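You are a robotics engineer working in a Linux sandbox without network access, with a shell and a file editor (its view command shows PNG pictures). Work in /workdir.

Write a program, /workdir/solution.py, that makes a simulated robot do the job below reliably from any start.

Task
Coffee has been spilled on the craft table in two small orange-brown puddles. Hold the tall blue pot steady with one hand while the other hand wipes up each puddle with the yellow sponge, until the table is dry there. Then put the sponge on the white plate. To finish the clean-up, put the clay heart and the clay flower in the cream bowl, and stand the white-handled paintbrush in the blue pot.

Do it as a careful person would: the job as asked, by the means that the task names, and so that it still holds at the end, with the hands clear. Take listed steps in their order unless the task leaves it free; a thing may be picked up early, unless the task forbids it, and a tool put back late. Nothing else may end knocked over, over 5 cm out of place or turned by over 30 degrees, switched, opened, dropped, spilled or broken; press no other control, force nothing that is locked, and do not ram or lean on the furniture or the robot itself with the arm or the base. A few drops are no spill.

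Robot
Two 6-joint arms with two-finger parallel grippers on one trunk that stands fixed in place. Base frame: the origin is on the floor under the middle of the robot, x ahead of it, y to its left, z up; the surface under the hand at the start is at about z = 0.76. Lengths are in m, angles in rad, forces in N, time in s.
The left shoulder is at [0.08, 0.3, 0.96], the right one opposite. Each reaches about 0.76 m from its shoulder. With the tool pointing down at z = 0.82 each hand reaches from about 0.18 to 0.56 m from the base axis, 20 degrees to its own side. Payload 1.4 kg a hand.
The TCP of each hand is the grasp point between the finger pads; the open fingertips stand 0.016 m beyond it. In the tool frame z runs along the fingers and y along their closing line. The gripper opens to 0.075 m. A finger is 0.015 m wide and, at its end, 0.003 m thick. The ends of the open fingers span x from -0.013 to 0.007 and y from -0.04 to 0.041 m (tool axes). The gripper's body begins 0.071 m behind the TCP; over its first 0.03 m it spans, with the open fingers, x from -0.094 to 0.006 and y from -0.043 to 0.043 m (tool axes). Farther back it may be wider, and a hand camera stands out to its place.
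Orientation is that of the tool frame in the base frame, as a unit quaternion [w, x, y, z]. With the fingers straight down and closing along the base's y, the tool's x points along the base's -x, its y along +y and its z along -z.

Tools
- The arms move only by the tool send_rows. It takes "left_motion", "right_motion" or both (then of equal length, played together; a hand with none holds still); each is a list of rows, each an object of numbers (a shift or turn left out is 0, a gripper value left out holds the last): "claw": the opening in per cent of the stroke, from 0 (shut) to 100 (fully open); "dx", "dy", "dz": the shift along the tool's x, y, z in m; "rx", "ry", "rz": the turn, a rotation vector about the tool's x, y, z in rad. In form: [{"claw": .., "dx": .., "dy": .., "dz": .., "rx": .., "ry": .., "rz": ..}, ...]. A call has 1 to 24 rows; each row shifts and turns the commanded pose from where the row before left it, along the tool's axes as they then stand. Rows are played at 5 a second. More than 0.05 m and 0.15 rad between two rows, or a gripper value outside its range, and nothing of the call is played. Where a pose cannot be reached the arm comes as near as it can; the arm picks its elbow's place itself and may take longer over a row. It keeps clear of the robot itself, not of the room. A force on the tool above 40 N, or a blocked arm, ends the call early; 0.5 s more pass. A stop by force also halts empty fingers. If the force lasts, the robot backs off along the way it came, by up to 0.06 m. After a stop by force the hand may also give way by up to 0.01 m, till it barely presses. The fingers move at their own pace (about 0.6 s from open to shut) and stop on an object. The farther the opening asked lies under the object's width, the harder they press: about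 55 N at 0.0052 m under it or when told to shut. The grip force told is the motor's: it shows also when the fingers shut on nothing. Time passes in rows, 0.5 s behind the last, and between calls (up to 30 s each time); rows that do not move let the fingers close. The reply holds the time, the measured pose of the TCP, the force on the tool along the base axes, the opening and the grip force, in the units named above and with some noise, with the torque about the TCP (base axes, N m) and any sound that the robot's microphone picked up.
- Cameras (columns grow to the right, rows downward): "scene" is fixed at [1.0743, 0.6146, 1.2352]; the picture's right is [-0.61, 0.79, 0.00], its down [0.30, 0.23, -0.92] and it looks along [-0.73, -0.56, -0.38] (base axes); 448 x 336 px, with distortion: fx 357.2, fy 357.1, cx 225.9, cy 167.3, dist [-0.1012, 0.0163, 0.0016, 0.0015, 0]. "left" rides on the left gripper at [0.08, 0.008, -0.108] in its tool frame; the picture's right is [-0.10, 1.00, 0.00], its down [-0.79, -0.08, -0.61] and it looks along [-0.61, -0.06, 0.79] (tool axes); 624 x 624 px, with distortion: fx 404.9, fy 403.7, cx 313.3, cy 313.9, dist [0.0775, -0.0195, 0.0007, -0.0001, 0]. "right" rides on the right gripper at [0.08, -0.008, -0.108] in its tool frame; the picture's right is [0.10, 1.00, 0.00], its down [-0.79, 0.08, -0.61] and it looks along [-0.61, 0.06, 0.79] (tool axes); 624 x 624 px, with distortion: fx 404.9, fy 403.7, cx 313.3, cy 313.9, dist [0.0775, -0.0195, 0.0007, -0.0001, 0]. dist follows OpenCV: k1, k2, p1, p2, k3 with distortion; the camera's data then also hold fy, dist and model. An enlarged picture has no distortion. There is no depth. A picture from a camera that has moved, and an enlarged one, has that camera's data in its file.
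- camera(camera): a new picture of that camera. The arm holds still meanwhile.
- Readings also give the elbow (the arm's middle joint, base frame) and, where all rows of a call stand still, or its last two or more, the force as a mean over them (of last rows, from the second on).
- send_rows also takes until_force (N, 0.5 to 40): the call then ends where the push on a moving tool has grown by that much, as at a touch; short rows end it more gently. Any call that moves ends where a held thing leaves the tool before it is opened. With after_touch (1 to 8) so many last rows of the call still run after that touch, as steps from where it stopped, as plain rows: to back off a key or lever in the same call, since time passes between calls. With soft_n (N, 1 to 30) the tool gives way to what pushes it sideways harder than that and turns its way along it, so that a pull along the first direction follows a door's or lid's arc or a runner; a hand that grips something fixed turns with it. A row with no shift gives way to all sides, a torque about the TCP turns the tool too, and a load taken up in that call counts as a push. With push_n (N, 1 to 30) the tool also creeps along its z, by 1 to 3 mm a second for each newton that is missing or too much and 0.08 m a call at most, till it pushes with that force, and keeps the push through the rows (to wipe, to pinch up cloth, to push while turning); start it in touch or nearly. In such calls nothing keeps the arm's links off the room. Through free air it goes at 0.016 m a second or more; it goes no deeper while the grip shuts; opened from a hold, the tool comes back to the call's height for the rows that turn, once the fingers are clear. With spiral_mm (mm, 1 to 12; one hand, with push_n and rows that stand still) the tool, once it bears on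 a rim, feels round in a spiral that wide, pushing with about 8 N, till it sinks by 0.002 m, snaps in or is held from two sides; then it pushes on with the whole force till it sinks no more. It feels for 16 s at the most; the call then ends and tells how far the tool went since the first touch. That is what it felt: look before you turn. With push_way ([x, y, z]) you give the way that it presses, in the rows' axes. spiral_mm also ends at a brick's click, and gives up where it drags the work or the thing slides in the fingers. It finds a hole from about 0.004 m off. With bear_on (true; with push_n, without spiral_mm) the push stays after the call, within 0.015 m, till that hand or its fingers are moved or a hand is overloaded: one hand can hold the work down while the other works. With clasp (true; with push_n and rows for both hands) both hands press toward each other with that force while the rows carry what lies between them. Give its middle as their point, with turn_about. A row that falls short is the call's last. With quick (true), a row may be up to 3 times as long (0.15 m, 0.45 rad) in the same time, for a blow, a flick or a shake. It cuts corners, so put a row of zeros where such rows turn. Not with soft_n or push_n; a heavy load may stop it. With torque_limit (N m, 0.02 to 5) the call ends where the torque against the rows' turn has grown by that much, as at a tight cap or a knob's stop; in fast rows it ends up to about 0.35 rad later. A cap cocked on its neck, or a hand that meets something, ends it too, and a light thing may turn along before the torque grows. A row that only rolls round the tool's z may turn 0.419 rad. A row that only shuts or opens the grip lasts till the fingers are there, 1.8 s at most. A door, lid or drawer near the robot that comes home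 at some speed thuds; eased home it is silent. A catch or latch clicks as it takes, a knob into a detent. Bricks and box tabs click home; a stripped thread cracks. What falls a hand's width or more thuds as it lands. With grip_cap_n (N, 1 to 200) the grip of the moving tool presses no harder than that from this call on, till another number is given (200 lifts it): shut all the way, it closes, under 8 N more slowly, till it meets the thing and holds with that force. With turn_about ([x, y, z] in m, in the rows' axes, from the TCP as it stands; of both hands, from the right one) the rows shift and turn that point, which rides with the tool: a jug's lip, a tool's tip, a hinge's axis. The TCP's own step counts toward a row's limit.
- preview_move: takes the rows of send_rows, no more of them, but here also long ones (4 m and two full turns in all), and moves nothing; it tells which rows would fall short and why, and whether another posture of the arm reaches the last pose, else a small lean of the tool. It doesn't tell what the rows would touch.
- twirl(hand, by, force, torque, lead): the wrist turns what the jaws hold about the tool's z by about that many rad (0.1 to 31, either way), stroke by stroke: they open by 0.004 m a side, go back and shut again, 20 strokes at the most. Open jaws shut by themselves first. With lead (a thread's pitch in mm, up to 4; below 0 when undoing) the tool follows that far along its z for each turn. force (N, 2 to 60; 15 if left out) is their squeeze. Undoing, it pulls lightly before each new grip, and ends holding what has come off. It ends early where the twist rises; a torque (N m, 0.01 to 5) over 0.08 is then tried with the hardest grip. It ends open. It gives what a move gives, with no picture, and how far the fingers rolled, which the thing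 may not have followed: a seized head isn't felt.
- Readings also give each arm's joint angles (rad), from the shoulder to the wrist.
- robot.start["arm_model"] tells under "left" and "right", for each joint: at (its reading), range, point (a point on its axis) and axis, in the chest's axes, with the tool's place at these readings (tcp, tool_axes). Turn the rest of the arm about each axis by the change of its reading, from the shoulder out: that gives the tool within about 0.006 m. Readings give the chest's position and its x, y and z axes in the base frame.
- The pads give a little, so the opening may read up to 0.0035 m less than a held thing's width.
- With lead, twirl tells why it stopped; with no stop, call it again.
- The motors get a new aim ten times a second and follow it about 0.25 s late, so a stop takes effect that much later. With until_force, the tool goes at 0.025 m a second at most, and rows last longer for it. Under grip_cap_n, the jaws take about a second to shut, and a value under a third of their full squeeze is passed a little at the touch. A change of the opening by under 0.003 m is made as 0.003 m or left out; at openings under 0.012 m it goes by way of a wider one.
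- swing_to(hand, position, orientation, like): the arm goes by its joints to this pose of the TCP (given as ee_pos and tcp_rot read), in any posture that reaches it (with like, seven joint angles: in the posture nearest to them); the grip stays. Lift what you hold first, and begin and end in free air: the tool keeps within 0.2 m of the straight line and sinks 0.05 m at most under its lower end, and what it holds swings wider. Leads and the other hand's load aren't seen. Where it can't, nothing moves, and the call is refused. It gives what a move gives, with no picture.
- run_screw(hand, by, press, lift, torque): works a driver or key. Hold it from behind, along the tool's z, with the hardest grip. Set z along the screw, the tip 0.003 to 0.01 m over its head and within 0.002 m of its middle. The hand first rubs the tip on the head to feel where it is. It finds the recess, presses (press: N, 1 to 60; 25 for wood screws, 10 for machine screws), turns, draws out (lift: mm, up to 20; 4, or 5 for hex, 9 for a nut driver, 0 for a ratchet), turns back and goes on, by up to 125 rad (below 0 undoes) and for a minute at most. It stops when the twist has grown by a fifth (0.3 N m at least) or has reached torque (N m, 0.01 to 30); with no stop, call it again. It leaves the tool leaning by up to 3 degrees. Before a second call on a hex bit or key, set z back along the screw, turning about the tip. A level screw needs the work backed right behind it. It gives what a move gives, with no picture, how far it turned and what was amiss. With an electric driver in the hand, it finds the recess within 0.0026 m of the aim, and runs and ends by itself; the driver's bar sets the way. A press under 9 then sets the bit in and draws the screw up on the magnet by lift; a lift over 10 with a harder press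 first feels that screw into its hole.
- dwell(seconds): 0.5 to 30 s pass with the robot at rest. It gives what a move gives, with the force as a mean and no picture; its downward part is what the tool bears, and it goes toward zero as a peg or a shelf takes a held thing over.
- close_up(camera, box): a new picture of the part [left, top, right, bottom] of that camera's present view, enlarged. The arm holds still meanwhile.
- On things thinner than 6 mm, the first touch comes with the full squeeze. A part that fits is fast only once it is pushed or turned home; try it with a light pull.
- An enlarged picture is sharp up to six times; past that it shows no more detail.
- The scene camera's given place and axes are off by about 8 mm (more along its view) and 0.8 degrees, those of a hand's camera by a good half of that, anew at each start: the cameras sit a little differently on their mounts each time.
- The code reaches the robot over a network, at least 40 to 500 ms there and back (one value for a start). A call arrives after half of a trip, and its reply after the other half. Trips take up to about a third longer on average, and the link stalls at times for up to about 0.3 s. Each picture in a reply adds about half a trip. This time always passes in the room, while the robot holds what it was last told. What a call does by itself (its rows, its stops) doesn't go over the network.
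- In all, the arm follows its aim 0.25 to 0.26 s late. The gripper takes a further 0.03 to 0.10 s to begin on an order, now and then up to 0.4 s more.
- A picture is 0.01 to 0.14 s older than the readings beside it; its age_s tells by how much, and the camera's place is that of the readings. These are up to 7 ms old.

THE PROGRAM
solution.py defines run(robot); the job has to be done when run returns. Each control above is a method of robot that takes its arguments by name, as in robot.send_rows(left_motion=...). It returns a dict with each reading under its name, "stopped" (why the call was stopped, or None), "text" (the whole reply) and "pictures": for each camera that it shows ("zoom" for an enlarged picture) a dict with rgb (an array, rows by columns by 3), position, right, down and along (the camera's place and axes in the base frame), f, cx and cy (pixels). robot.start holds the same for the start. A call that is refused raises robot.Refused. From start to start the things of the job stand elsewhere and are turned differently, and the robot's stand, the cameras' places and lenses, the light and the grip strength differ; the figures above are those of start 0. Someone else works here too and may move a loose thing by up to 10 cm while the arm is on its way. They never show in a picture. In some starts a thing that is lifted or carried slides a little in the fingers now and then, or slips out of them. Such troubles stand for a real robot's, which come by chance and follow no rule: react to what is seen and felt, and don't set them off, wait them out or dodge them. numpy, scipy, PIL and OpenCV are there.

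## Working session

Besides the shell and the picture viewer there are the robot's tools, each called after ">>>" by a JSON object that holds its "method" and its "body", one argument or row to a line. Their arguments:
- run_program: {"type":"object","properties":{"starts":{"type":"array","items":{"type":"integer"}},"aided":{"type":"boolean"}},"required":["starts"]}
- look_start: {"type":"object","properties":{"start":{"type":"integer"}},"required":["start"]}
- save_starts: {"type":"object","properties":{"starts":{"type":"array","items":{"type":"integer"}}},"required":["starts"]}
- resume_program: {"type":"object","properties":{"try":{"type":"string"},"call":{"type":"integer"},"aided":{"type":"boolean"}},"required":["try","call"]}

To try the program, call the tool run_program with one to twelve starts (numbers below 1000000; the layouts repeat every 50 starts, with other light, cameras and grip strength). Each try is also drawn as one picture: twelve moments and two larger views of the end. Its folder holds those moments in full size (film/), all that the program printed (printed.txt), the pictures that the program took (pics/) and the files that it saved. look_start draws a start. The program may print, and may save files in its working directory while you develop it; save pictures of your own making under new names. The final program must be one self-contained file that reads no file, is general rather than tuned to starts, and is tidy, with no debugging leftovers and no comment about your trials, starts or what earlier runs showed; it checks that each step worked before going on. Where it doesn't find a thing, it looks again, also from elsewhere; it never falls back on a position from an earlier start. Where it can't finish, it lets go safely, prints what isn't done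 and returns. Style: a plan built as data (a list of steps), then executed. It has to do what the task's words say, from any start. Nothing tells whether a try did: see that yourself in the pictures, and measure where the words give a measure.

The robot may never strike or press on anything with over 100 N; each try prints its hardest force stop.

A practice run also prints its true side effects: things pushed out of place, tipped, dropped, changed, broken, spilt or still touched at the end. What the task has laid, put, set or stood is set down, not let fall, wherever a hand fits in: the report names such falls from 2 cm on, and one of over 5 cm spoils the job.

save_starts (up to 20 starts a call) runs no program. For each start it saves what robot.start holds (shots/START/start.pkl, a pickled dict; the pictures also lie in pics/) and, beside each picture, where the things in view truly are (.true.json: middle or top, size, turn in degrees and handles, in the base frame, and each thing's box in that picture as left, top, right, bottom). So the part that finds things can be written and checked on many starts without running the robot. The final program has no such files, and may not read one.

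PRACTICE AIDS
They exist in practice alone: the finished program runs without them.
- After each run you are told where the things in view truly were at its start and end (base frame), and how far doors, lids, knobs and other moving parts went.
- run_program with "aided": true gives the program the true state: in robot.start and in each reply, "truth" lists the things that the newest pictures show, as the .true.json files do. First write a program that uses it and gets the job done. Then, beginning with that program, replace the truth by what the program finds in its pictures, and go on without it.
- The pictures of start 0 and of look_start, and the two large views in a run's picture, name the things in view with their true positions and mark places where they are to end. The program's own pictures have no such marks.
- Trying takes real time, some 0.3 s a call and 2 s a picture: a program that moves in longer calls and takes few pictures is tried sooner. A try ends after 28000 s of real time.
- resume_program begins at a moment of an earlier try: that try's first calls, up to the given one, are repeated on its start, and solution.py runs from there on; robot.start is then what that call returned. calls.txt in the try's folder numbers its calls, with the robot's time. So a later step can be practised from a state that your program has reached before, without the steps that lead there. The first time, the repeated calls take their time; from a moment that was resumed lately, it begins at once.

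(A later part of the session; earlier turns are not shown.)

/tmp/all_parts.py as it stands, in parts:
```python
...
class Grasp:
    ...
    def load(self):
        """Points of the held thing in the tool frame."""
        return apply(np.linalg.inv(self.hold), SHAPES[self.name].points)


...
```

```bash
cd /workdir && cat parts/p6_plan.py
```

```text
# -------------------------------------------------------------------------- grasps

PAD = np.array([(x, 0, 0.016 - up) for up in np.arange(0, 0.04, 0.001)
                for x in np.arange(0.0065, -0.008 - 0.8 * up, -0.001)])


@dataclass(frozen=True)
class Handling:
    """How a thing is taken between the fingers."""
    tips: float         # height of the fingertips over the table
    top: float          # height up to which the pads touch it
    force: float
    most_lean: float    # of the fingers' broad side towards the table
    shut_to: float = 0  # a soft thing is squeezed only down to this width


HANDLING = {"pot": Handling(0.072, 0.095, 20, 10 * DEG),
            "sponge": Handling(0.011, 0.032, 200, 20 * DEG, 0.037),
            "heart": Handling(0.001, 0.012, 30, 25 * DEG),
            "flower": Handling(0.001, 0.013, 45, 15 * DEG),
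            "brush": Handling(0.0, 0.007, 45, 30 * DEG)}


@dataclass(eq=False)
class Grasp:
    name: str
    hold: np.ndarray    # the tool's pose in the thing's frame
    width: float
    cost: float

    @property
    def opening(self):
        return min(self.width + 0.026, FULL_OPENING)

    @property
    def release(self):
        return min(self.width + 0.01, FULL_OPENING)

    @property
    def load(self):
        """Points of the held thing in the tool frame."""
        return apply(np.linalg.inv(self.hold), SHAPES[self.name].points)


def rim_pinches(outline):
    """Pinches of a flat thing's rim that still hold when they are aimed some millimetres off."""
    rim = np.vstack([outline + (np.roll(outline, 1, 0) - outline) * k / 8 for k in range(8)])
    offsets = np.arange(-0.04, 0.04, 0.001)
    for angle in np.arange(0, np.pi, 5 * DEG):
        axes = turn("z", angle)[:2, :2]
        along, across = (rim @ axes).T
        touched = abs(across - offsets[:, None]) < 0.006
        high, low = np.where(touched, along, -1).argmax(1), np.where(touched, along, 1).argmin(1)
        width = along[high] - along[low]
        chord = np.arctan2(across[high] - across[low], width)
        slant = np.max([abs(chord + np.arctan(np.gradient(along[end], offsets))) for end in (high, low)], 0)
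        fails = (slant > 25 * DEG) | (width > 0.066) | (width < 0.04)
        leeway = abs(offsets[:, None] - offsets[fails]).min(1)
        k = leeway.argmax()
        if leeway[k] > 0.0045:
            middle = axes @ (along[low[k]] + width[k] / 2, offsets[k])
            yield *middle, angle, width[k], 0.008 / leeway[k] + slant[k] + 0.005 / (FULL_OPENING - width[k])


def pinches(name):
    """Where a thing can be pinched, in its own frame: x, y, closing direction, width and cost."""
    if name == "pot":
        return [(*0.033 * heading(angle), angle, 0.005, 0) for angle in np.arange(0, 2 * np.pi, 15 * DEG)]
    if name == "sponge":
        return [(x, 0, np.pi / 2, 0.06, 25 * abs(x)) for x in (-0.012, 0, 0.012)]
    if name == "brush":
        return [(x, 0, np.pi / 2, 0.007, 10 * abs(x - 0.03)) for x in (-0.02, 0, 0.02, 0.035, 0.05)]
    return list(rim_pinches(SHAPES[name].outline))


@lru_cache
def grasps(name):
    handling, found = HANDLING[name], []
    places = pinches(name)
    for tilt in np.arange(-handling.most_lean, 46 * DEG, 5 * DEG):
        pad = apply(tool_pose((0, 0, 0), 0, tilt), PAD)
        rise = handling.tips - pad[:, 2].min()
        back = pad[pad[:, 2] + rise < handling.top, 0].mean()
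        found += [Grasp(name, shift(x, y) @ turn("z", angle + side) @ tool_pose((-back, 0, rise), 0, tilt),
                        width, cost + 0.5 * tilt**2)
                  for x, y, angle, width, cost in places for side in (-np.pi / 2, np.pi / 2)]
    return found


# ------------------------------------------------------------------------- targets

SQUEEZED_SPONGE = (0.033, 0.02)     # half length and half width of what it surely touches


@dataclass
class Target:
    """Ways to bring a held thing somewhere: for each, the thing's poses in order, and a cost."""
    ways: np.ndarray
    costs: np.ndarray


def tightness(gap):
    """The cost of passing something this closely."""
    return np.where(gap > 0.003, 0.008 / np.clip(gap, 0.003, 0.04) - 0.2, np.inf)


def lowered(poses, height):
    """Ways that come straight down on each of the poses from this height."""
    return shift(z=np.linspace(height, 0, 4)) @ poses[:, None]


def lying_in(name, dish, layer):
    """The thing laid in the middle of a dish, on a layer of what lies there already."""
    yaw, tip_x, tip_y = every(np.arange(0, 360, 15) * DEG, (-0.15, 0, 0.15), (-0.15, 0, 0.15))
    poses = turn("x", tip_x) @ turn("y", tip_y) @ turn("z", yaw)
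    points, wall = apply(poses, SHAPES[name].points), np.array(HOLLOWS[dish.name])
    floor = np.maximum(np.interp(norm(points[..., :2]), *wall.T), wall[0, 1] + layer)
    rest = shift(*dish.xy, TABLE + (floor - points[..., 2]).max(1)) @ poses
    return Target(lowered(rest, wall[-1, 1] + 0.015 - layer), 4 * np.hypot(tip_x, tip_y))


def standing_in(pot):
    """The brush stood on its handle's end on the pot's floor, leaning a little."""
    toward, lean, spin = every(np.arange(0, 360, 45), (8, 16), np.arange(0, 360, 15)) * DEG
    foot = shift(*pot.xy, TABLE + HOLLOWS["pot"][0][1]) @ turn("z", toward) @ shift(-0.045 * np.tan(lean))
    rest = foot @ turn("y", lean - np.pi / 2) @ turn("x", spin) @ shift(BRUSH_HALF, 0, -SHAPES["brush"].level)
    return Target(lowered(rest, 0.115), 1.5 * lean)


def gap_of_thing(name, poses, things):
    return gap_to_things(at_height(apply(poses, SHAPES[name].points), 0.0), things)


def wiping(puddle, things):
    """The sponge set down at one corner of a puddle and led round it, over all of its edge."""
    ways, costs = [], []
    for yaw, (margin, cost) in product(np.arange(0, 360, 10) * DEG, ((0.012, 0), (0.004, 0.6), (-0.004, 1.5))):
        local = puddle @ turn("z", yaw)[:2, :2]
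        spare = SQUEEZED_SPONGE - np.ptp(local, axis=0) / 2
        half = np.maximum(-spare, 0.008) + margin
        for ahead in {0.0, max(spare[0] - 0.005, 0.0)}:     # a small stain may also go under one end
            middle = (local.min(0) + local.max(0)) / 2 - (ahead, 0)
            corners = middle + half * [(-1, -1), (-1, -1), (-1, 1), (1, 1), (1, -1)]
            ways.append(turn("z", yaw) @ shift(*corners.T, TABLE + np.r_[0.03, np.zeros(4)]))
            costs.append(cost + 10 * ahead)
    ways = np.array(ways)
    return Target(ways, costs + tightness(gap_of_thing("sponge", ways, things).min(1) + 0.004))


# ------------------------------------------------------------------------ planning

SAFE_HEIGHT = 0.105     # over the table, clear of anything that may stand on it


class Job:
    """The arms, what is known about the table, and how to get about on it."""

    def __init__(self, robot):
        self.robot = robot
        self.arms = {hand: Arm(robot, hand) for hand in SIDE}
        self.things = {}            # what stands on the table itself
        self.lost = {}              # things that have to be found again, and where they were last
        self.put_away = []
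        self.puddles = []           # the points of each puddle that is still wet
        self.reserved = np.zeros((0, 4))
        self.bare = (0.2, 0.9)      # x from the table's front edge to the mat

    def other(self, arm):
        return next(other for other in self.arms.values() if other is not arm)

    def holder(self, name):
        return next((arm for arm in self.arms.values() if arm.grasp and arm.grasp.name == name), None)

    def free_arms(self):
        return [arm for arm in self.arms.values() if arm is not self.holder("pot")]

    def lose(self, name, near):
        self.things.pop(name, None)
        self.lost[name] = near

    def besides(self, *names):
        return [thing for thing in self.things.values() if thing.name not in names]

    def gap(self, arm, poses, balls, ignore=None):
        """How far the arm stays from everything at these tool poses; fingertips may touch the table."""
        placed, other = arm_balls(arm.hand, poses, balls), self.other(arm)
        taken = np.vstack([arm_balls(other.hand, other.pose, other.balls), self.reserved])
        x, _, z, radius = np.moveaxis(placed, -1, 0)
        over_table = np.where(radius > 0.004, z - TABLE, 1)
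        over_mat = np.maximum(self.bare[1] + 0.005 - x, z - TABLE - 0.005)
        return np.min([(np.minimum(over_table, over_mat) - radius).min(-1),
                       gap_to_things(placed, self.besides(ignore)),
                       gap_to_balls(placed, taken) - 0.015], 0)

    def way_costs(self, arm, ways, balls, limits, ignore=None):
        """The cost of each way of tool poses; infinite if it is blocked or costs more than its limit."""
        room = joint_room(arm.model.joints(ways)).min(1)
        costs = np.where(room > 0.05, 0.06 / np.clip(room, 0.05, 0.6) - 0.1, np.inf)
        open_ways = costs < limits
        if open_ways.any():
            costs[open_ways] += tightness(self.gap(arm, ways[open_ways], balls, ignore).min(1))
        return np.where(costs < limits, costs, np.inf)

    def best_way(self, arm, grasp, target, limit=np.inf):
        """The cost and the tool poses of the best way to a target with this grasp."""
        ways = target.ways @ grasp.hold
        costs = target.costs + self.way_costs(arm, ways, hand_balls(arm.hand, grasp.release),
                                              min(limit, 99) - target.costs, grasp.name)
        return costs.min(), ways[costs.argmin()]

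    def best_grasp(self, thing, arms, targets):
        """The cost, arm and grasp with which a thing is best taken and brought to all the targets."""
        options = []
        for arm in arms:
            ways = approach(thing.pose @ np.array([grasp.hold for grasp in grasps(thing.name)]))
            balls = hand_balls(arm.hand, max(grasp.opening for grasp in grasps(thing.name)))
            costs = self.way_costs(arm, ways, balls, np.inf, thing.name)
            options += [(cost + grasp.cost, arm, grasp) for cost, grasp in zip(costs, grasps(thing.name))]
        best = (np.inf, None, None)
        for cost, arm, grasp in sorted(options, key=lambda option: option[0]):
            for k, target in enumerate(targets):
                least = sum(later.costs.min() for later in targets[k:])
                if cost + least + 0.1 >= best[0]:
                    break
                cost += self.best_way(arm, grasp, target, best[0] - cost)[0]
            else:
                best = min(best, (cost, arm, grasp), key=lambda option: option[0])
        return best

    def room_for(self, name, poses):
        """How much bare, dry table a thing has round it at each of these poses."""
        points = apply(poses, SHAPES[name].points)
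        room = [gap_of_thing(name, poses, self.besides(name)),
                points[..., 0].min(-1) - self.bare[0], self.bare[1] + 0.01 - points[..., 0].max(-1)]
        return np.min(room + [cKDTree(wet).query(points[..., :2])[0].min(-1) for wet in self.puddles], 0)

    def route(self, arm, goal, height):
        """Joint readings to pass on the shortest clear way to a tool pose, at this height if possible."""
        balls, ends = arm.balls, np.array([arm.aim, arm.model.joints(goal)])

        def room_at(joints):
            poses = arm.model.pose(joints)
            return poses[:, :3, 3], self.gap(arm, poses, balls), gap_to_table(place_balls(poses, balls))

        def detours(pose):
            up, back, tilt = every((0.035, 0.07, 0.11, 0.16), (0, 0.03, 0.08), (0, 0.35))
            frame = shift(*pose[:3, 3]) @ turn("z", azimuth(arm.hand, pose[:3, 3]))
            joints = arm.model.joints(frame @ shift(-back, 0, up) @ turn("y", -tilt) @ np.linalg.inv(frame) @ pose)
            return list(joints[joint_room(joints) > 0.03])

        @lru_cache(None)
        def leg(a, b):
            """The least gap and height between two nodes; near the ends, less is asked for."""
            places, gaps, heights = room_at(joint_line(nodes[a], nodes[b], 0.05))
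            away = places[:, None] - end_places
            tight = gaps < (end_gaps - 0.002 + 0.15 * norm(away)).min(1)
            low = heights < (end_heights - 0.004 + 0.7 * norm(away[..., :2])).min(1)
            return gaps[tight].min(initial=1), heights[low].min(initial=1)

        end_places, end_gaps, end_heights = room_at(ends)
        outward = [ends[0], *detours(arm.model.pose(ends[0])), arm.model.joints(rest_pose(arm.hand))]
        nodes = outward + detours(goal) + [ends[1]]
        routes = [(0, a, b, len(nodes) - 1) for a in range(len(outward)) for b in range(len(outward), len(nodes))]
        routes.sort(key=lambda route: joint_distance(np.diff([nodes[k] for k in route], axis=0)).sum())
        for needed, route in product(((0.028, height), (0.015, height), (0.015, 0.02), (0.006, 0.01)), routes):
            if all(np.greater(leg(a, b), needed).all() for a, b in (route[:2], route[2:], route[1:3])):
                return [nodes[k] for k in sorted(set(route))]
        raise Trouble(f"the {arm.hand} arm has no clear way")

    def move(self, arm, goal):
        corners = self.route(arm, goal, 0.03 if arm is self.holder("sponge") else SAFE_HEIGHT)
        step = 0.08 if arm.grasp else 0.12
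        arm.drive(np.vstack([[*joint_line(a, b, step), b] for a, b in zip(corners, corners[1:])]))


def rest_pose(hand):
    return tool_pose((0.3, 0.36 * SIDE[hand], 0.98), 0.25 * SIDE[hand], 5 * DEG)


def approach(poses):
    """Ways down to each grasping pose, from where the hand's camera sees what lies under the fingers."""
    slant = np.maximum(-poses[..., 2, 0], 0)
    hover = shift(z=0.045 + 0.05 * slant) @ poses @ shift(0.012 + 0.025 * slant, 0, -0.012)
    return np.stack([hover, shift(z=0.025) @ poses, poses], -3)
```

```bash
cd /workdir && cat parts/p7_look.py parts/p8_steps.py parts/p9_run.py
```

```text
# ------------------------------------------------------------------------- looking

SURVEY = ((0.34, 0.26, 1.02, 0, 3), (0.46, 0.36, 1.0, -75, 20), (0.44, 0.17, 1.0, -40, 18),
          (0.53, 0.24, 0.95, 0, 25), (0.46, 0.2, 1.0, 85, 20), (0.38, 0.4, 0.98, 20, 5))   # x, y, z, roll, tilt


def survey_poses(hand, aside=0.0):
    for x, y, z, roll, tilt in SURVEY:
        position = (x, (y + aside) * SIDE[hand], z)
        yield tool_pose(position, azimuth(hand, position), tilt * DEG, roll=-roll * DEG * SIDE[hand])


def calibrate(job):
    """Picture the table from many poses of both hands and fit the arms to it; returns the views."""
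    views, tips = [], {}
    for aside in (0.0, 0.05, -0.03):
        for arm in job.arms.values():
            groups = {FULL_OPENING: [], 0.0: []}
            if job.robot.start[f"{arm.hand}_grip_width"] > FULL_OPENING - 0.001:
                groups[FULL_OPENING].append(View(job.robot.start["pictures"][arm.hand], arm.hand))
            for k, pose in enumerate(survey_poses(arm.hand, aside)):
                opening = FULL_OPENING if k in (0, len(SURVEY) - 1) else 0.0
                job.move(arm, pose)
                arm.open_to(opening)
                groups[opening].append(arm.picture())
            for opening, group in groups.items():
                mask = gripper_mask(group)
                for view in group:
                    view.free = (~grow(mask, 6)).astype(np.uint8)
                    view.free[len(mask) * 5 // 6:] = 0
                views += group
                if opening:
                    rays = fingertip_rays(group[0], mask)
                    miss = meet_level(ArmModel(arm.hand).mount(), rays, OPEN_TIPS[:, 2]) - OPEN_TIPS[:, :2]
                    if abs(miss).max() < 0.025 and norm(miss[0] - miss[1]) < 0.01:
                        tips[arm.hand] = rays
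        matches = match_views(views)
        if matches and len({*matches[0], *matches[1]}) >= 2 * len(SURVEY):
            models, miss = fit_arms(views, matches, tips)
            if miss < 0.003:
                for hand, model in models.items():
                    job.arms[hand].model = model
                for view in views:
                    view.pose = models[view.hand].pose(view.joints) @ models[view.hand].mount()
                return views
    raise Trouble("the pictures of the table do not agree with each other")


def vantages(job, arm, points, ignore):
    """Tool poses from which the hand's camera sees the points: for each, its cost, the arm and the pose."""
    middle, other = points.mean(0), job.other(arm)
    yaw, tilt, roll, distance, aside = every((-0.5, 0, 0.5), (0, 0.25, 0.5, 0.75, 1), (-1.5, -0.75, 0, 0.75, 1.5),
                                             (0.22, 0.28, 0.35, 0.45), (-0.5, 0, 0.5) if arm.grasp else (0,))
    poses = (tool_pose(middle, azimuth(arm.hand, middle) + yaw, tilt, roll=roll)
             @ shift(distance * (0.3 - 0.2 * abs(aside)) - 0.08, distance * aside, 0.108 - distance))
    joints = arm.model.joints(poses)
    travel = joint_distance(joints - arm.aim)
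    usable = ((joint_room(joints) > 0.06) & (travel > 0.3) & (job.gap(arm, poses, arm.balls) > 0.03)
              & (gap_to_table(place_balls(poses, arm.balls)) > SAFE_HEIGHT))
    if not usable.any():
        return []
    poses, travel = poses[usable], travel[usable]
    view = arm.locate(View(job.robot.start["pictures"][arm.hand], arm.hand))
    pixels = view.project(apply(arm.model.pose(view.joints) @ np.linalg.inv(poses), points))
    seen = cv2.remap(view.free, pixels.astype(np.float32), None, cv2.INTER_NEAREST) > 0
    cameras = (poses @ arm.model.mount())[:, :3, 3]
    rays = at_height(points[:, None] + (cameras[:, None] - points)[:, :, None] * np.linspace([0.08], [0.7], 12), 0.0)
    seen &= gap_to_things(rays, job.besides(ignore)) > 0
    seen &= gap_to_balls(rays, arm_balls(other.hand, other.pose, other.balls)) > 0.008
    offset = cameras - middle
    costs = 8 * (1 - seen.mean(1)) + (norm(offset[:, :2]) / offset[:, 2])**2 + 3 * norm(offset) + 0.25 * travel
    return [(cost, arm, pose) for cost, pose in zip(costs, poses)]


def look_at(job, points, arms, ignore=None):
    """A view of the points by the best placed of these arms, from a pose other than its present one."""
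    options = [option for arm in arms for option in vantages(job, arm, points, ignore)]
    if not options:
        raise Trouble("no hand can get a view")
    _, arm, pose = min(options, key=lambda option: option[0])
    job.move(arm, pose)
    return arm.look()


def ring(xy, radius, z):
    return at_height(xy + radius * heading(np.linspace(0, 2 * np.pi, 16, endpoint=False)), z)


def locate(job, name):
    """A thing's place; if that is not known, it is sought where it was last, round about, and all over."""
    if name in job.things:
        return job.things[name]
    shape, near = SHAPES[name], job.lost[name]
    others = job.besides(*["plate"] * (name == "sponge"))
    across = sorted(np.arange(-0.5, 0.55, 0.2), key=lambda y: abs(y - near[1]))
    for place in [near, near, *ring(near, 0.1, 0)[::4, :2], *((np.mean(job.bare), y) for y in across)]:
        place = np.clip(place, *WORK_AREA)
        for _ in range(2):
            view = look_at(job, ring(place, shape.size + 0.025, TABLE + shape.level), job.free_arms())
            thing = find(name, [view], others, (place - 0.24, place + 0.24))
            if thing.is_sure(0.97 if name == "brush" else 0.75):
                if "plate" in job.things and norm(thing.xy - job.things["plate"].xy) < SHAPES["plate"].size:
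                    thing.base = HOLLOWS["plate"][0][1]
                del job.lost[name]
                job.things[name] = thing
                return thing
            if not thing.is_sure(0.5, 0.8):
                break
            place = thing.xy            # a likely but unsure find gets a look of its own
    raise Stuck(f"the {name} is nowhere to be seen")


def confirm(job, name, view, least_in_view=0.45):
    """Take a thing's exact place from a close view; Trouble if it is not where it was."""
    known, others, reach = job.things[name], job.besides(name), SHAPES[name].size + 0.1
    here = refine(known, [view], others)
    best = find(name, [view], others, (known.xy - reach, known.xy + reach), known.base)
    elsewhere = best.is_sure(least_in_view) and best.score > here.score + 0.08 and norm(best.xy - here.xy) > 0.006
    if elsewhere or not here.is_sure(least_in_view, 0.8):
        job.lose(name, best.xy if elsewhere else known.xy)
        raise Trouble(f"the {name} is not seen where it was")
    job.things[name] = here
    return here


def wet_points(job, puddle, faintest):
    """The points in and round a puddle that still look stained, or that could not be seen."""
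    grid = Grid(puddle.min(0) - 0.06, puddle.max(0) + 0.06, 0.001)
    away = cKDTree(puddle).query(grid.xy)[0]
    unseen, stained = away < 0.003, np.zeros(grid.shape, bool)
    for _ in range(4):
        wanted = grid.xy[grow(unseen, 8)]
        view = look_at(job, at_height(wanted[::1 + len(wanted) // 40], TABLE), job.free_arms())
        stain, seen = stain_map(view, grid, job.besides(), away > 0.008)
        stained |= grow(stain > faintest, -2) & (away < 0.015)
        unseen &= ~seen
        if not unseen.any():
            break
    return grid.xy[stained | unseen]


# ------------------------------------------------------------------------ handling

DESTINATION = {"sponge": "plate", "heart": "bowl", "flower": "bowl", "brush": "pot"}


def destination(job, name):
    place = job.things[DESTINATION[name]]
    if name == "brush":
        return standing_in(place)
    return lying_in(name, place, sum(SHAPES[other].level for other in job.put_away
                                     if DESTINATION[other] == place.name))


def close_on(job, arm, grasp):
    """Hover over a thing, look at it once more, come down round it and shut the fingers on it."""
    handling = HANDLING[grasp.name]
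    arm.open_to(min(arm.opening, grasp.opening))
    job.move(arm, approach(job.things[grasp.name].pose @ grasp.hold)[0])
    arm.open_to(grasp.opening)
    hover, above, pose = approach(confirm(job, grasp.name, arm.look()).pose @ grasp.hold)
    arm.way_out = [above, hover]
    arm.follow(above)
    arm.settle(above, 0.003)
    arm.slide(pose)
    arm.settle(pose, 0.002)
    if arm.pose[2, 3] - pose[2, 3] < 0.005:
        arm.grip(handling.shut_to, handling.force)
        arm.grasp = grasp
    if not holds(arm):
        arm.grasp = None
        job.lose(grasp.name, job.things[grasp.name].xy)
        arm.open_to(grasp.opening)
        raise Trouble(f"the fingers did not get round the {grasp.name}")


def holds(arm):
    """Whether the fingers feel the thing that they should hold."""
    if not arm.grasp:
        return False
    width = HANDLING[arm.grasp.name].shut_to or arm.grasp.width
    return arm.squeeze > 2 and max(width - 0.009, 0.0025) < arm.opening < width + 0.008


def lift(job, arm):
    del job.things[arm.grasp.name]
    arm.withdraw()
    if not holds(arm):
        raise Trouble(f"the {arm.grasp.name} did not come up")


def take(job, name, arms, targets):
    """Pick a thing up so that it can be brought to the targets; returns the arm that holds it."""
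    if not job.holder(name):
        _, arm, grasp = job.best_grasp(job.things[name], arms, targets)
        if not arm:
            raise Trouble(f"there is no way to grasp the {name}")
        close_on(job, arm, grasp)
        lift(job, arm)
    return job.holder(name)


def way_to(job, arm, target):
    cost, way = job.best_way(arm, arm.grasp, target)
    if not np.isfinite(cost):
        raise Trouble(f"the {arm.grasp.name} cannot be brought there")
    return way


def set_down(job, arm, way):
    """Lower what the hand holds until it rests, let go and come away."""
    grasp = arm.grasp
    arm.follow(*way[:-1])
    arm.way_out = [way[0]]
    arm.slide(way[-1])
    arm.slide(shift(z=-0.004) @ way[-1])
    if not holds(arm):
        raise Trouble(f"the {grasp.name} slipped")
    arm.grasp = None
    arm.grip(grasp.release)
    if grasp.name == "brush":
        arm.open_to(0.04)
        arm.way_out = [way[-1] @ shift(z=-0.06)]
    arm.withdraw()


def rest(job, arm):
    if joint_distance(arm.model.joints(rest_pose(arm.hand)) - arm.aim) > 0.05:
        job.move(arm, rest_pose(arm.hand))


# --------------------------------------------------------------------------- steps

def survey(job):
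    views = calibrate(job)
    job.things, job.lost = {}, {}
    for name in SHAPES:
        thing = find(name, views, job.besides())
        if thing.is_sure():
            job.things[name] = thing
        else:
            job.lose(name, thing.xy)
    bare = find_bare_table(views, job.besides())
    if bare is None:
        raise Trouble("the table's edges are not seen")
    job.bare = bare
    job.puddles = find_puddles(views, job.besides(), bare)[:2]
    if len(job.puddles) < 2:
        raise Trouble("the two puddles are not seen")


def take_sponge(job):
    targets = [wiping(puddle, job.besides("sponge")) for puddle in job.puddles]
    return take(job, "sponge", [job.arms["left"]], targets + [destination(job, "sponge")])


def hold_pot(job):
    if job.holder("pot"):
        return
    wiper = take_sponge(job)
    ways = [way_to(job, wiper, wiping(puddle, job.besides())) for puddle in job.puddles]
    job.reserved = arm_balls(wiper.hand, np.array(ways), wiper.balls).reshape(-1, 4)
    _, arm, grasp = job.best_grasp(job.things["pot"], [job.other(wiper)], [])
    job.reserved = job.reserved[:0]
    if not arm:
        raise Trouble("there is no way to hold the pot")
    close_on(job, arm, grasp)


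def wipe_puddles(job):
    while job.puddles:
        arm = take_sponge(job)
        hold_pot(job)
        wet = job.puddles[0]
        for _ in range(4):
            hover, *corners = way_to(job, arm, wiping(wet, job.besides()))
            a, b, c, d = shift(z=-0.012) @ corners
            job.move(arm, hover)
            arm.way_out = [hover]
            arm.follow(a, b, c, d, a, c, b, d, c, b, a, d, a, step=0.008)
            arm.withdraw()
            wet = wet_points(job, arm, job.puddles[0])
            if not len(wet):
                break
        else:
            raise Trouble("a puddle is still wet")
        job.puddles.pop(0)


def release_pot(job):
    arm = job.holder("pot")
    if arm:
        opening, arm.grasp = arm.grasp.opening, None
        arm.grip(opening)
        arm.withdraw()


def put_away(job, name):
    if name in job.put_away:
        return
    arm = take(job, name, job.free_arms(), [destination(job, name)])
    rest(job, job.other(arm))
    if name == "brush":
        confirm(job, "pot", look_at(job, job.things["pot"].rim, job.free_arms(), "pot"))
    job.move(arm, way_to(job, arm, destination(job, name))[0])
    if name != "brush":
        confirm(job, DESTINATION[name], arm.look(), 0.2)
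    else:
        arm.look()
    set_down(job, arm, way_to(job, arm, destination(job, name)))
    arm.look()
    job.put_away.append(name)
    if name == "sponge":
        rest(job, arm)


def clear_hands(job):
    for arm in job.arms.values():
        rest(job, arm)


# ---------------------------------------------------------------------------- plan

@dataclass(frozen=True)
class Step:
    text: str
    action: callable
    arguments: tuple = ()
    tries: int = 8


PLAN = [
    Step("look over the table", survey, tries=3),
    Step("take the sponge", take_sponge),
    Step("hold the pot steady", hold_pot),
    Step("wipe the puddles dry", wipe_puddles),
    Step("let go of the pot", release_pot),
    Step("put the sponge on the plate", put_away, ("sponge",)),
    Step("put the clay heart in the bowl", put_away, ("heart",)),
    Step("put the clay flower in the bowl", put_away, ("flower",)),
    Step("stand the paintbrush in the pot", put_away, ("brush",)),
    Step("take the hands clear", clear_hands),
]


def recover(job):
    """Note what has left the fingers, come away from the table, and find again whatever is lost."""
    for arm in job.arms.values():
        if arm.grasp:
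            arm.read(job.robot.dwell(seconds=1))
            if not holds(arm):
                job.lose(arm.grasp.name, (arm.pose @ np.linalg.inv(arm.grasp.hold))[:2, 3])
                arm.grasp = None
    for arm in job.free_arms():
        arm.withdraw()
    for name, near in list(job.lost.items()):
        seek(job, name, near)


def carry_out(job, step):
    for _ in range(step.tries):
        try:
            recover(job)
            step.action(job, *step.arguments)
            return True
        except (Trouble, job.robot.Refused) as trouble:
            print(f"{step.text}: {trouble}")
    return False


def run(robot):
    job = Job(robot)
    for step in PLAN:
        if not carry_out(job, step):
            print("Not done:", step.text)
            return
    print("All done.")
```

```bash
cd /workdir && cat dev/ed.py dev/lib.py dev/show.py dev/trace.py dev/t_plan.py dev/build.sh; ls runs
```

```text
import glob
def F(n): return glob.glob(f'/workdir/parts/p{n}_*.py')[0]
def sub(n,a,b):
    s=open(F(n)).read(); assert a in s,(n,a); open(F(n),'w').write(s.replace(a,b))
def span(n,a,b,new):
    "replace from the start of a up to (not including) b; b=None: to the end"
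    s=open(F(n)).read(); i=s.index(a); j=s.index(b,i+1) if b else len(s); open(F(n),'w').write(s[:i]+new+s[j:])
import glob,sys,pickle,json,time,os
sys.path.insert(0,'/workdir/dev')
_src=''.join(open(f).read() for f in sorted(glob.glob('/workdir/parts/p*.py')))
open(f'/tmp/all_parts.py','w').write(_src)
exec(compile(_src,'/tmp/all_parts.py','exec'))
np.set_printoptions(precision=4,suppress=True,linewidth=190)
from overview import truth
from sheet import sheet
def load_views(run):
    views,M,tips=pickle.load(open(run+'/m.pkl','rb')); mod={h:ArmModel(h,v) for h,v in pickle.load(open(run+'/cal.pkl','rb')).items()}
    for v in views: v.pose=mod[v.hand].pose(v.joints)@mod[v.hand].mount()
    return views,mod
def load_run(run):
    d=pickle.load(open(run+'/log.pkl','rb')); V=[]
    for n,x in d['views']:
        v=View.__new__(View); v.__dict__={k:(cv2.imdecode(y,-1) if k in('rgb','free') else y) for k,y in x.items()}; v.n=n; V.append(v)
    d['views']=V; d['by']={v.n:v for v in V}; d['survey']=[v for v in V if v.n==0]; return d
# show.py RUN W n n n ... (call numbers; none = all looks) -> /tmp/a.png
from lib import *
def tile(ims,W,out='/tmp/a.png'):
    ims=[cv2.resize(i,(W,W),interpolation=cv2.INTER_AREA) for i in ims]; c=min(len(ims),1900//W); ims+=[ims[0]*0]*(-len(ims)%c)
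    cv2.imwrite(out,np.vstack([np.hstack(ims[k:k+c]) for k in range(0,len(ims),c)]))
def marked(v,t=''):
    im=v.rgb[...,::-1].copy(); cv2.drawContours(im,cv2.findContours(v.free,cv2.RETR_LIST,1)[0],-1,(255,0,255),1); cv2.putText(im,f'{t}{v.n}',(5,35),0,1.2,(0,255,0),3); return im
if __name__=='__main__':
    d=load_run('runs/'+sys.argv[1]); N=list(map(int,sys.argv[3:]))
    tile([marked(v) for v in d['views'] if (v.n in N if N else v.n)],int(sys.argv[2]))


# ---- dev tracing
import pickle as _pickle, time as _time
_N=dict(pot='brush pot',bowl='cereal bowl',plate='side plate',sponge='sponge',flower='clay flower',heart='clay heart',brush='flat paintbrush')
_G={'views':[],'job':None,'r':None}
def _p(*a): print(f"[{_G['r'].n}]",*a)
def _th(t): return f'{t.name}({t.xy[0]:.3f},{t.xy[1]:.3f},{wrap(t.yaw)/DEG:.0f}) s{t.score/max(t.in_view,.01):.2f} v{t.in_view:.2f}'
class _Rec:
    def __init__(s, r):
        s._r=r; s.start=r.start; s.Refused=r.Refused; s.log=[]; s.truth={}; s.n=0; _G['r']=s; s._t(r.start)
    def _t(s, rep):
        job=_G['job']
        for t in rep.get('truth') or []:
            if not(isinstance(t,dict) and 'centre' in t): continue
            n=next((k for k,v in _N.items() if v==t['name']),None)
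            if not n: continue
            c=np.array(t['centre']); old=s.truth.get(n); s.truth[n]=c; arm=job and job.holder(n)
            if arm and n!='pot':
                if arm.hand+'_ee_pos' not in rep: continue
                import copy; arm=copy.copy(arm); arm.read(rep)
                e=apply(np.linalg.inv(arm.pose),c[None])[0]-apply(np.linalg.inv(arm.grasp.hold),np.array([[0,0,SHAPES[n].solids[-1][3]/2]]))[0]
                if norm(e-_G.get(('e',n),1))>.004:
                    _G['e',n]=e; _p('   inhand',n,(e*1e3).round(),'tilt',t.get('tilt'),round(np.degrees(np.arccos((arm.pose@np.linalg.inv(arm.grasp.hold))[2,2]))),'w',arm.opening,'at',c)
            elif old is not None and norm(c-old)>.006: _p('   TRUTH moved',n,old,c,t.get('yaw'),t.get('tilt'))
    def __getattr__(s, name):
        def call(**kw):
            rep=getattr(s._r,name)(**kw); s.n+=1; s.log.append((name,kw,{k:v for k,v in rep.items() if k!='pictures'})); s._t(rep)
            return rep
        return call
def _wrap(name,post):
    f=globals()[name]
    def g(*a,**k):
        r=f(*a,**k); post(r,*a,**k); return r
    globals()[name]=g
_wrap('refine',lambda r,*a,**k:_p('   see',_th(r)))
_wrap('fit_arms',lambda r,v,m,t:_p('cal miss',round(r[1]*1e3,2),'views',len({*m[0],*m[1]}),len(v),list(t)))
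_wrap('calibrate',lambda r,*a:_G['views'].extend((0,v) for v in r))
_wrap('wet_points',lambda r,*a:_p('   wet',len(r)))
_wrap('find_puddles',lambda r,v,t,b:_p('puddles',[(len(p),p.mean(0).round(3).tolist()) for p in r],b) or _G.update(puddles=list(r)))
_ji=Job.__init__
def _j(s,r): _ji(s,r); _G['job']=s
Job.__init__=_j
_al=Arm.look
def _l(s,*a,**k): v=_al(s,*a,**k); _G['views'].append((_G['r'].n,v)); return v
Arm.look=_l
_co=close_on
def close_on(job,arm,g,*a):
    _p('grasp',g.name,arm.hand,f'w{g.width*1e3:.0f} tilt{np.degrees(np.arcsin(-g.hold[2,0])):.0f} c{g.cost:.1f}',g.hold[:2,3]); _co(job,arm,g,*a); _p(f'   held w{arm.opening*1e3:.1f} F{arm.squeeze}')
_cs=carry_out
def carry_out(job,step): _p('STEP',step.text); return _cs(job,step)
_run=run
def run(robot):
    import sys,io
    np.set_printoptions(precision=3,suppress=True,linewidth=190)
    r=_Rec(robot); real=sys.stdout; sys.stdout=buf=io.StringIO()
    try: _run(r)
    finally:
        sys.stdout=real; open('trace.txt','w').write(buf.getvalue())
        print('\n'.join(l for l in buf.getvalue().split('\n') if l and l[0]!='['))
        _pickle.dump(dict(log=r.log,views=[(n,{k:(cv2.imencode('.png',x)[1] if k in('rgb','free') else x) for k,x in v.__dict__.items()}) for n,v in _G['views']],puddles=_G.get('puddles'),cal={h:a.model.values for h,a in _G['job'].arms.items()}),open('log.pkl','wb')); print('cpu',round(_time.process_time()))
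from t_find import *
P0=pickle.load(open('runs/008_start26/puddles.pkl','rb'))
class FakeRobot:
    def __init__(s,n): s.start=pickle.load(open(f'shots/{n}/start.pkl','rb'))
def stand(s):
    T=truth(s); d=T.get('red paint dish')
    if d: return np.array(d['centre'][:2])-(.55,-.63)
    return np.array([np.clip(np.ceil((max(T[NAMES[n]]['centre'][0]+r for n,r in(('heart',.028),('flower',.036),('sponge',.15)))-.625)/.05)*.05,0,.1),0 if T['sponge']['centre'][1]>.125 else -.05])
def make_job(s):
    job=Job(FakeRobot(s)); T=truth(s); d=stand(s)
    job.things={n:Thing(n,np.array(T[NAMES[n]]['centre'][:2]),tyaw(T[NAMES[n]]) if SHAPES[n].period else 0.) for n in SHAPES}
    job.puddles=[p+d for p in P0]; job.bare=(.295+d[0],.612+d[0])
    for a in job.arms.values(): put(a,rest_pose(a.hand))
    return job
def put(a,pose): a.joints=a.aim=a.model.joints(pose)
def desc(r):
    c,a,g=r
    return 'NONE      ' if a is None else f'{a.hand[0]}{c:4.1f} t{np.degrees(np.arcsin(-g.hold[2,0])):3.0f}'
if __name__=='__main__':
  for s in map(int,sys.argv[1:]) if sys.argv[1:] else range(40):
    job=make_job(s); A=list(job.arms.values()); th=job.things; out=f'{s:2d}'
    for n,tg in(('sponge',lambda:[wiping(p,job.besides('sponge')) for p in job.puddles[::-1]]+[lying_in('sponge',th['plate'],0)]),('pot',lambda:[]),('heart',lambda:[lying_in('heart',th['bowl'],0)]),('flower',lambda:[lying_in('flower',th['bowl'],.012)]),('brush',lambda:[standing_in(th['pot'])])):
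        t0=time.time(); r=job.best_grasp(th[n],A[1:] if n=='pot' else A,tg()); out+=f' |{n[:3]} {desc(r)} {time.time()-t0:4.1f}s'
        if r[1] is None: out+='['+desc(job.best_grasp(th[n],A,[]))+']'
        if n!='pot': del th[n]
    print(out,flush=True)
# usage: build.sh [final]   (default: with tracing)
cd /workdir; cat parts/p*.py > solution.py; [ "$1" = final ] || cat dev/trace.py >> solution.py; python3 -c "import solution"
003_start0
004_start0
005_start0
005_start3
005_start4
006_start4
007_start4
008_start0
008_start13
008_start16
008_start22
008_start26
008_start28
008_start3
008_start34
008_start38
008_start4
008_start6
008_start8
009_start0
010_start26
011_start26
012_start1
012_start5
```

View /workdir/start0/pics/000_scene.png

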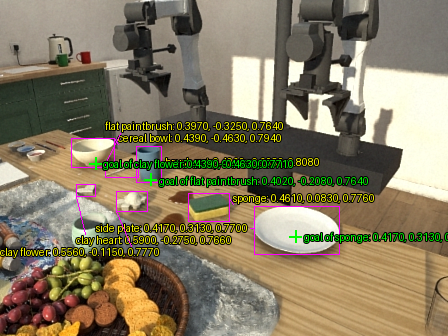

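```bash
cd /workdir && cat runs/012_start5/trace.txt; ls runs/012_start5; cat dev/t_find.py dev/overview.py; python3 - <<'E'
import json,glob
for f in sorted(glob.glob('shots/5/pics/*scene*.true.json'))[:1]:
    for t in json.load(open(f)) if isinstance(json.load(open(f)),list) else json.load(open(f)).items(): print(t)
E
```

```text
[0] STEP look over the table
[28] cal miss 1.5 views 14 14 ['right']
[28]    see pot(0.466,-0.199,0) s1.07 v1.00
[28]    see bowl(0.558,-0.511,0) s0.87 v1.00
[28]    see plate(0.462,0.297,0) s1.03 v1.00
[28]    see sponge(0.500,0.109,35) s0.93 v1.00
[28]    see flower(0.597,-0.167,86) s0.69 v1.00
[28]    see heart(0.634,-0.278,179) s0.89 v1.00
[28]    see brush(0.493,-0.298,152) s0.96 v1.00
[28] puddles [(963, [0.488, -0.03]), (755, [0.597, 0.041])] [0.348 0.66 ]
[28] STEP take the sponge
[28] grasp sponge left w60 tilt40 c0.2 [-0.005  0.   ]
[30]    see sponge(0.500,0.105,35) s0.77 v1.00
[36]    held w38.3 F7.6
[37]    inhand sponge [-14.   4. -40.] tilt None 1
[37] STEP hold the pot steady
[38]    inhand sponge [-1.  1.  4.] tilt None 1
[38] grasp pot right w5 tilt10 c0.0 [-0.021 -0.026]
[39]    inhand sponge [-1.  1.  4.] tilt None 1
[40]    inhand sponge [-1.  1.  4.] tilt None 1
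[41]    inhand sponge [-1.  1.  4.] tilt None 1
[41]    see pot(0.467,-0.197,0) s1.09 v0.90
[42]    inhand sponge [-1.  1.  4.] tilt None 1
[43]    inhand sponge [-1.  1.  4.] tilt None 1
[44]    inhand sponge [-1.  1.  3.] tilt None 1
[45]    inhand sponge [-1.  0.  3.] tilt None 1
[45]    held w7.3 F25.9
[45] STEP wipe the puddles dry
[46]    inhand sponge [-1.  0.  3.] tilt None 1
[47]    inhand sponge [-1.  1.  4.] tilt None 1
[48]    inhand sponge [ 68. -85. -77.] tilt None 1
[49]    inhand sponge [14.  1. 27.] tilt None 1
[50]    inhand sponge [-15.  52.  57.] tilt None 0
[51]    inhand sponge [ 15.   6. -16.] tilt None 4
[52]    inhand sponge [-3. -4.  3.] tilt None 4
[53]    inhand sponge [ -5. -57.   3.] tilt None 4
[54]    inhand sponge [  5. -10. -23.] tilt None 4
[55]    inhand sponge [-132.   19. -107.] tilt None 1
[56]    inhand sponge [-3. -2.  4.] tilt None 53
[57]    inhand sponge [-33.  -9.  -4.] tilt None 53
[58]    inhand sponge [-6. -2.  5.] tilt None 46
[58]    wet 0
[59]    inhand sponge [134. -48. 147.] tilt None 46
[60]    inhand sponge [-3.  1.  7.] tilt None 2
[61]    inhand sponge [-10.  37.  57.] tilt None 1
[62]    inhand sponge [ 15.  13. -14.] tilt None 2
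[63]    inhand sponge [  6. -22.  -7.] tilt None 2
[64]    inhand sponge [-11. -13.   9.] tilt None 2
[65]    inhand sponge [  6.   6. -22.] tilt None 4
[66]    inhand sponge [-115.    6. -123.] tilt None 1
[67]    inhand sponge [-2. -2.  3.] tilt None 53
[67]    wet 0
[67] STEP let go of the pot
[68]    inhand sponge [-2. -2.  3.] tilt None 53
[69]    inhand sponge [-2. -2.  3.] tilt None 53
[70]    inhand sponge [-2. -1.  2.] tilt None 53
[71]    inhand sponge [-3. -1.  3.] tilt None 53
[71] STEP put the sponge on the plate
[72]    inhand sponge [-3. -1.  3.] tilt None 53
[73]    inhand sponge [-3. -1.  3.] tilt None 53
[74]    inhand sponge [ 174. -180.  -12.] tilt None 53
[75]    inhand sponge [ 77.  11. -11.] tilt None 15
[76]    inhand sponge [ 1. -3.  2.] tilt None 1
[76]    see plate(0.463,0.297,0) s0.75 v0.28
[77]    inhand sponge [ 8. -2. 15.] tilt None 1
[78]    inhand sponge [10. -3. 13.] tilt None 0
[79]    inhand sponge [-0. -2.  2.] tilt None 0
[83] STEP put the clay heart in the bowl
[83] grasp heart right w53 tilt30 c2.2 [ 0.011 -0.001]
[86]    see heart(0.633,-0.276,179) s0.90 v1.00
[93]    held w53.5 F32.1
[94]    inhand heart [-12.  -0. -44.] tilt 1 1
[95]    inhand heart [ -21. -239.  -48.] tilt 9 1
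[96]    inhand heart [-5.  4.  4.] tilt 9 8
[96]    see bowl(0.559,-0.510,0) s0.88 v0.67
[97]    inhand heart [14.  5. 54.] tilt 9 8
[98]    inhand heart [ 8.  6. 31.] tilt 8 8
[99]    inhand heart [-5.  2.  5.] tilt 3 9
[100]    TRUTH moved heart [ 0.566 -0.508  0.779] [ 0.563 -0.506  0.774] -179.0 0
[102] STEP put the clay flower in the bowl
[102] grasp flower right w52 tilt35 c1.3 [ 0.015 -0.011]
[103]    TRUTH moved flower [ 0.601 -0.165  0.777] [ 0.578 -0.114  0.777] 79.0 0
[105]    see flower(0.586,-0.158,72) s0.10 v1.00
put the clay flower in the bowl: the flower is not where it was
[107]    see flower(0.575,-0.113,80) s0.75 v1.00
[107] grasp flower right w51 tilt25 c1.1 [-0.011  0.026]
[109]    see flower(0.575,-0.113,82) s0.68 v1.00
[114]    held w53.0 F41.1
[115]    inhand flower [ -5.  -4. -42.] tilt 2 0
[116]    inhand flower [ -15. -350.  -81.] tilt 8 1
[117]    inhand flower [ 16. -41.  39.] tilt 10 8
[118]    inhand flower [-4.  2.  4.] tilt 10 10
[118]    see bowl(0.556,-0.509,0) s0.84 v0.58
[119]    inhand flower [11.  4. 45.] tilt 9 10
[120]    inhand flower [-1.  3. 23.] tilt 8 9
[121]    inhand flower [-4.  2.  6.] tilt 8 8
[124] STEP stand the paintbrush in the pot
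stand the paintbrush in the pot: there is no way to grasp the brush
stand the paintbrush in the pot: there is no way to grasp the brush
stand the paintbrush in the pot: there is no way to grasp the brush
stand the paintbrush in the pot: there is no way to grasp the brush
stand the paintbrush in the pot: there is no way to grasp the brush
stand the paintbrush in the pot: there is no way to grasp the brush
stand the paintbrush in the pot: there is no way to grasp the brush
stand the paintbrush in the pot: there is no way to grasp the brush
Not done: stand the paintbrush in the pot
calls.txt
film
film.png
log.pkl
pics
printed.txt
solution.py
trace.txt
from lib import *
NAMES=dict(pot='brush pot',bowl='cereal bowl',plate='side plate',sponge='sponge',flower='clay flower',heart='clay heart',brush='flat paintbrush')
def tyaw(t):
    if 'corners' in t:
        c=np.array(t['corners'])[:,:2]; e=max((c[1]-c[0],c[2]-c[1]),key=norm); return np.arctan2(e[1],e[0])
    return t['yaw']*DEG
if __name__=='__main__':
  for run in sorted(glob.glob('runs/008_*')):
    s=int(run.split('start')[1]); views,mod=load_views(run); T=truth(s); found=[]; t0=time.time(); out=f'{s:2d}'
    for n in SHAPES:
        th,iv=find(n,views,found); found.append(th); t=T[NAMES[n]]; e=(th.xy-t['centre'][:2])*1e3
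        out+=f' |{n[:3]} {th.score:.2f} {e[0]:3.0f} {e[1]:3.0f}'+(f' {wrap(th.yaw-tyaw(t),SHAPES[n].period)/DEG:3.0f}d' if SHAPES[n].period else '')
    P=find_puddles(views,found); pickle.dump(P,open(run+'/puddles.pkl','wb'))
    print(out,[(len(p)*4//100,*np.round(p.mean(0),2).tolist()) for p in P],round(time.time()-t0))
import pickle,json,sys,numpy as np,cv2
def truth(s):
    d={}
    for c in('scene','right','left'):
        for t in json.load(open(f'/workdir/shots/{s}/pics/000_{c}.true.json'))['things']:
            if 'top' in t: continue
            d.setdefault(t['name'],t)
    return d
if __name__=='__main__':
  for s in range(40):
    d=truth(s)
    st=pickle.load(open(f'shots/{s}/start.pkl','rb'))
    print(s,st['left_ee_pos'],st['right_ee_pos'],st['chest position'],st['pictures']['scene']['position'])
    for n,t in sorted(d.items()):
        print('   ',n,t['centre'],t.get('size'),t.get('yaw'),t.get('tilt'),t.get('foot_top_z'),t.get('top_z'))
('time_s', 0.0)
('things', [{'name': 'brush pot', 'centre': [0.468, -0.198, 0.808], 'size': [0.072, 0.07, 0.095], 'yaw': -176.0, 'tilt': 0, 'foot_top_z': [0.76, 0.855], 'box': [212, 194, 238, 236]}, {'name': 'sponge', 'centre': [0.501, 0.108, 0.776], 'corners': [[0.482, 0.058, 0.763], [0.555, 0.109, 0.763], [0.52, 0.158, 0.777], [0.447, 0.106, 0.789]], 'top_z': 0.792, 'box': [297, 200, 332, 220]}, {'name': 'side plate', 'centre': [0.462, 0.295, 0.77], 'size': [0.2, 0.197, 0.02], 'yaw': -6.0, 'tilt': 0, 'foot_top_z': [0.76, 0.78], 'box': [317, 188, 376, 208]}, {'name': 'clay heart', 'centre': [0.64, -0.275, 0.766], 'size': [0.057, 0.053, 0.012], 'yaw': 180.0, 'tilt': 0, 'foot_top_z': [0.76, 0.772], 'box': [218, 256, 242, 272]}, {'name': 'cereal bowl', 'centre': [0.562, -0.506, 0.794], 'size': [0.15, 0.148, 0.068], 'yaw':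 -74.0, 'tilt': 0, 'foot_top_z': [0.76, 0.828], 'box': [84, 230, 156, 283]}, {'name': 'clay flower', 'centre': [0.601, -0.165, 0.777], 'size': [0.073, 0.082, 0.035], 'yaw': 85.0, 'tilt': 0, 'foot_top_z': [0.76, 0.795], 'box': [246, 234, 277, 255]}, {'name': 'flat paintbrush', 'centre': [0.499, -0.297, 0.764], 'size': [0.186, 0.007, 0.007], 'yaw': 153.0, 'tilt': 0, 'foot_top_z': [0.76, 0.767], 'box': [195, 227, 200, 260]}, {'name': 'brush pot', 'top': [0.468, -0.198, 0.764], 'size': [0.045, 0.045], 'yaw': -176.0}])
```

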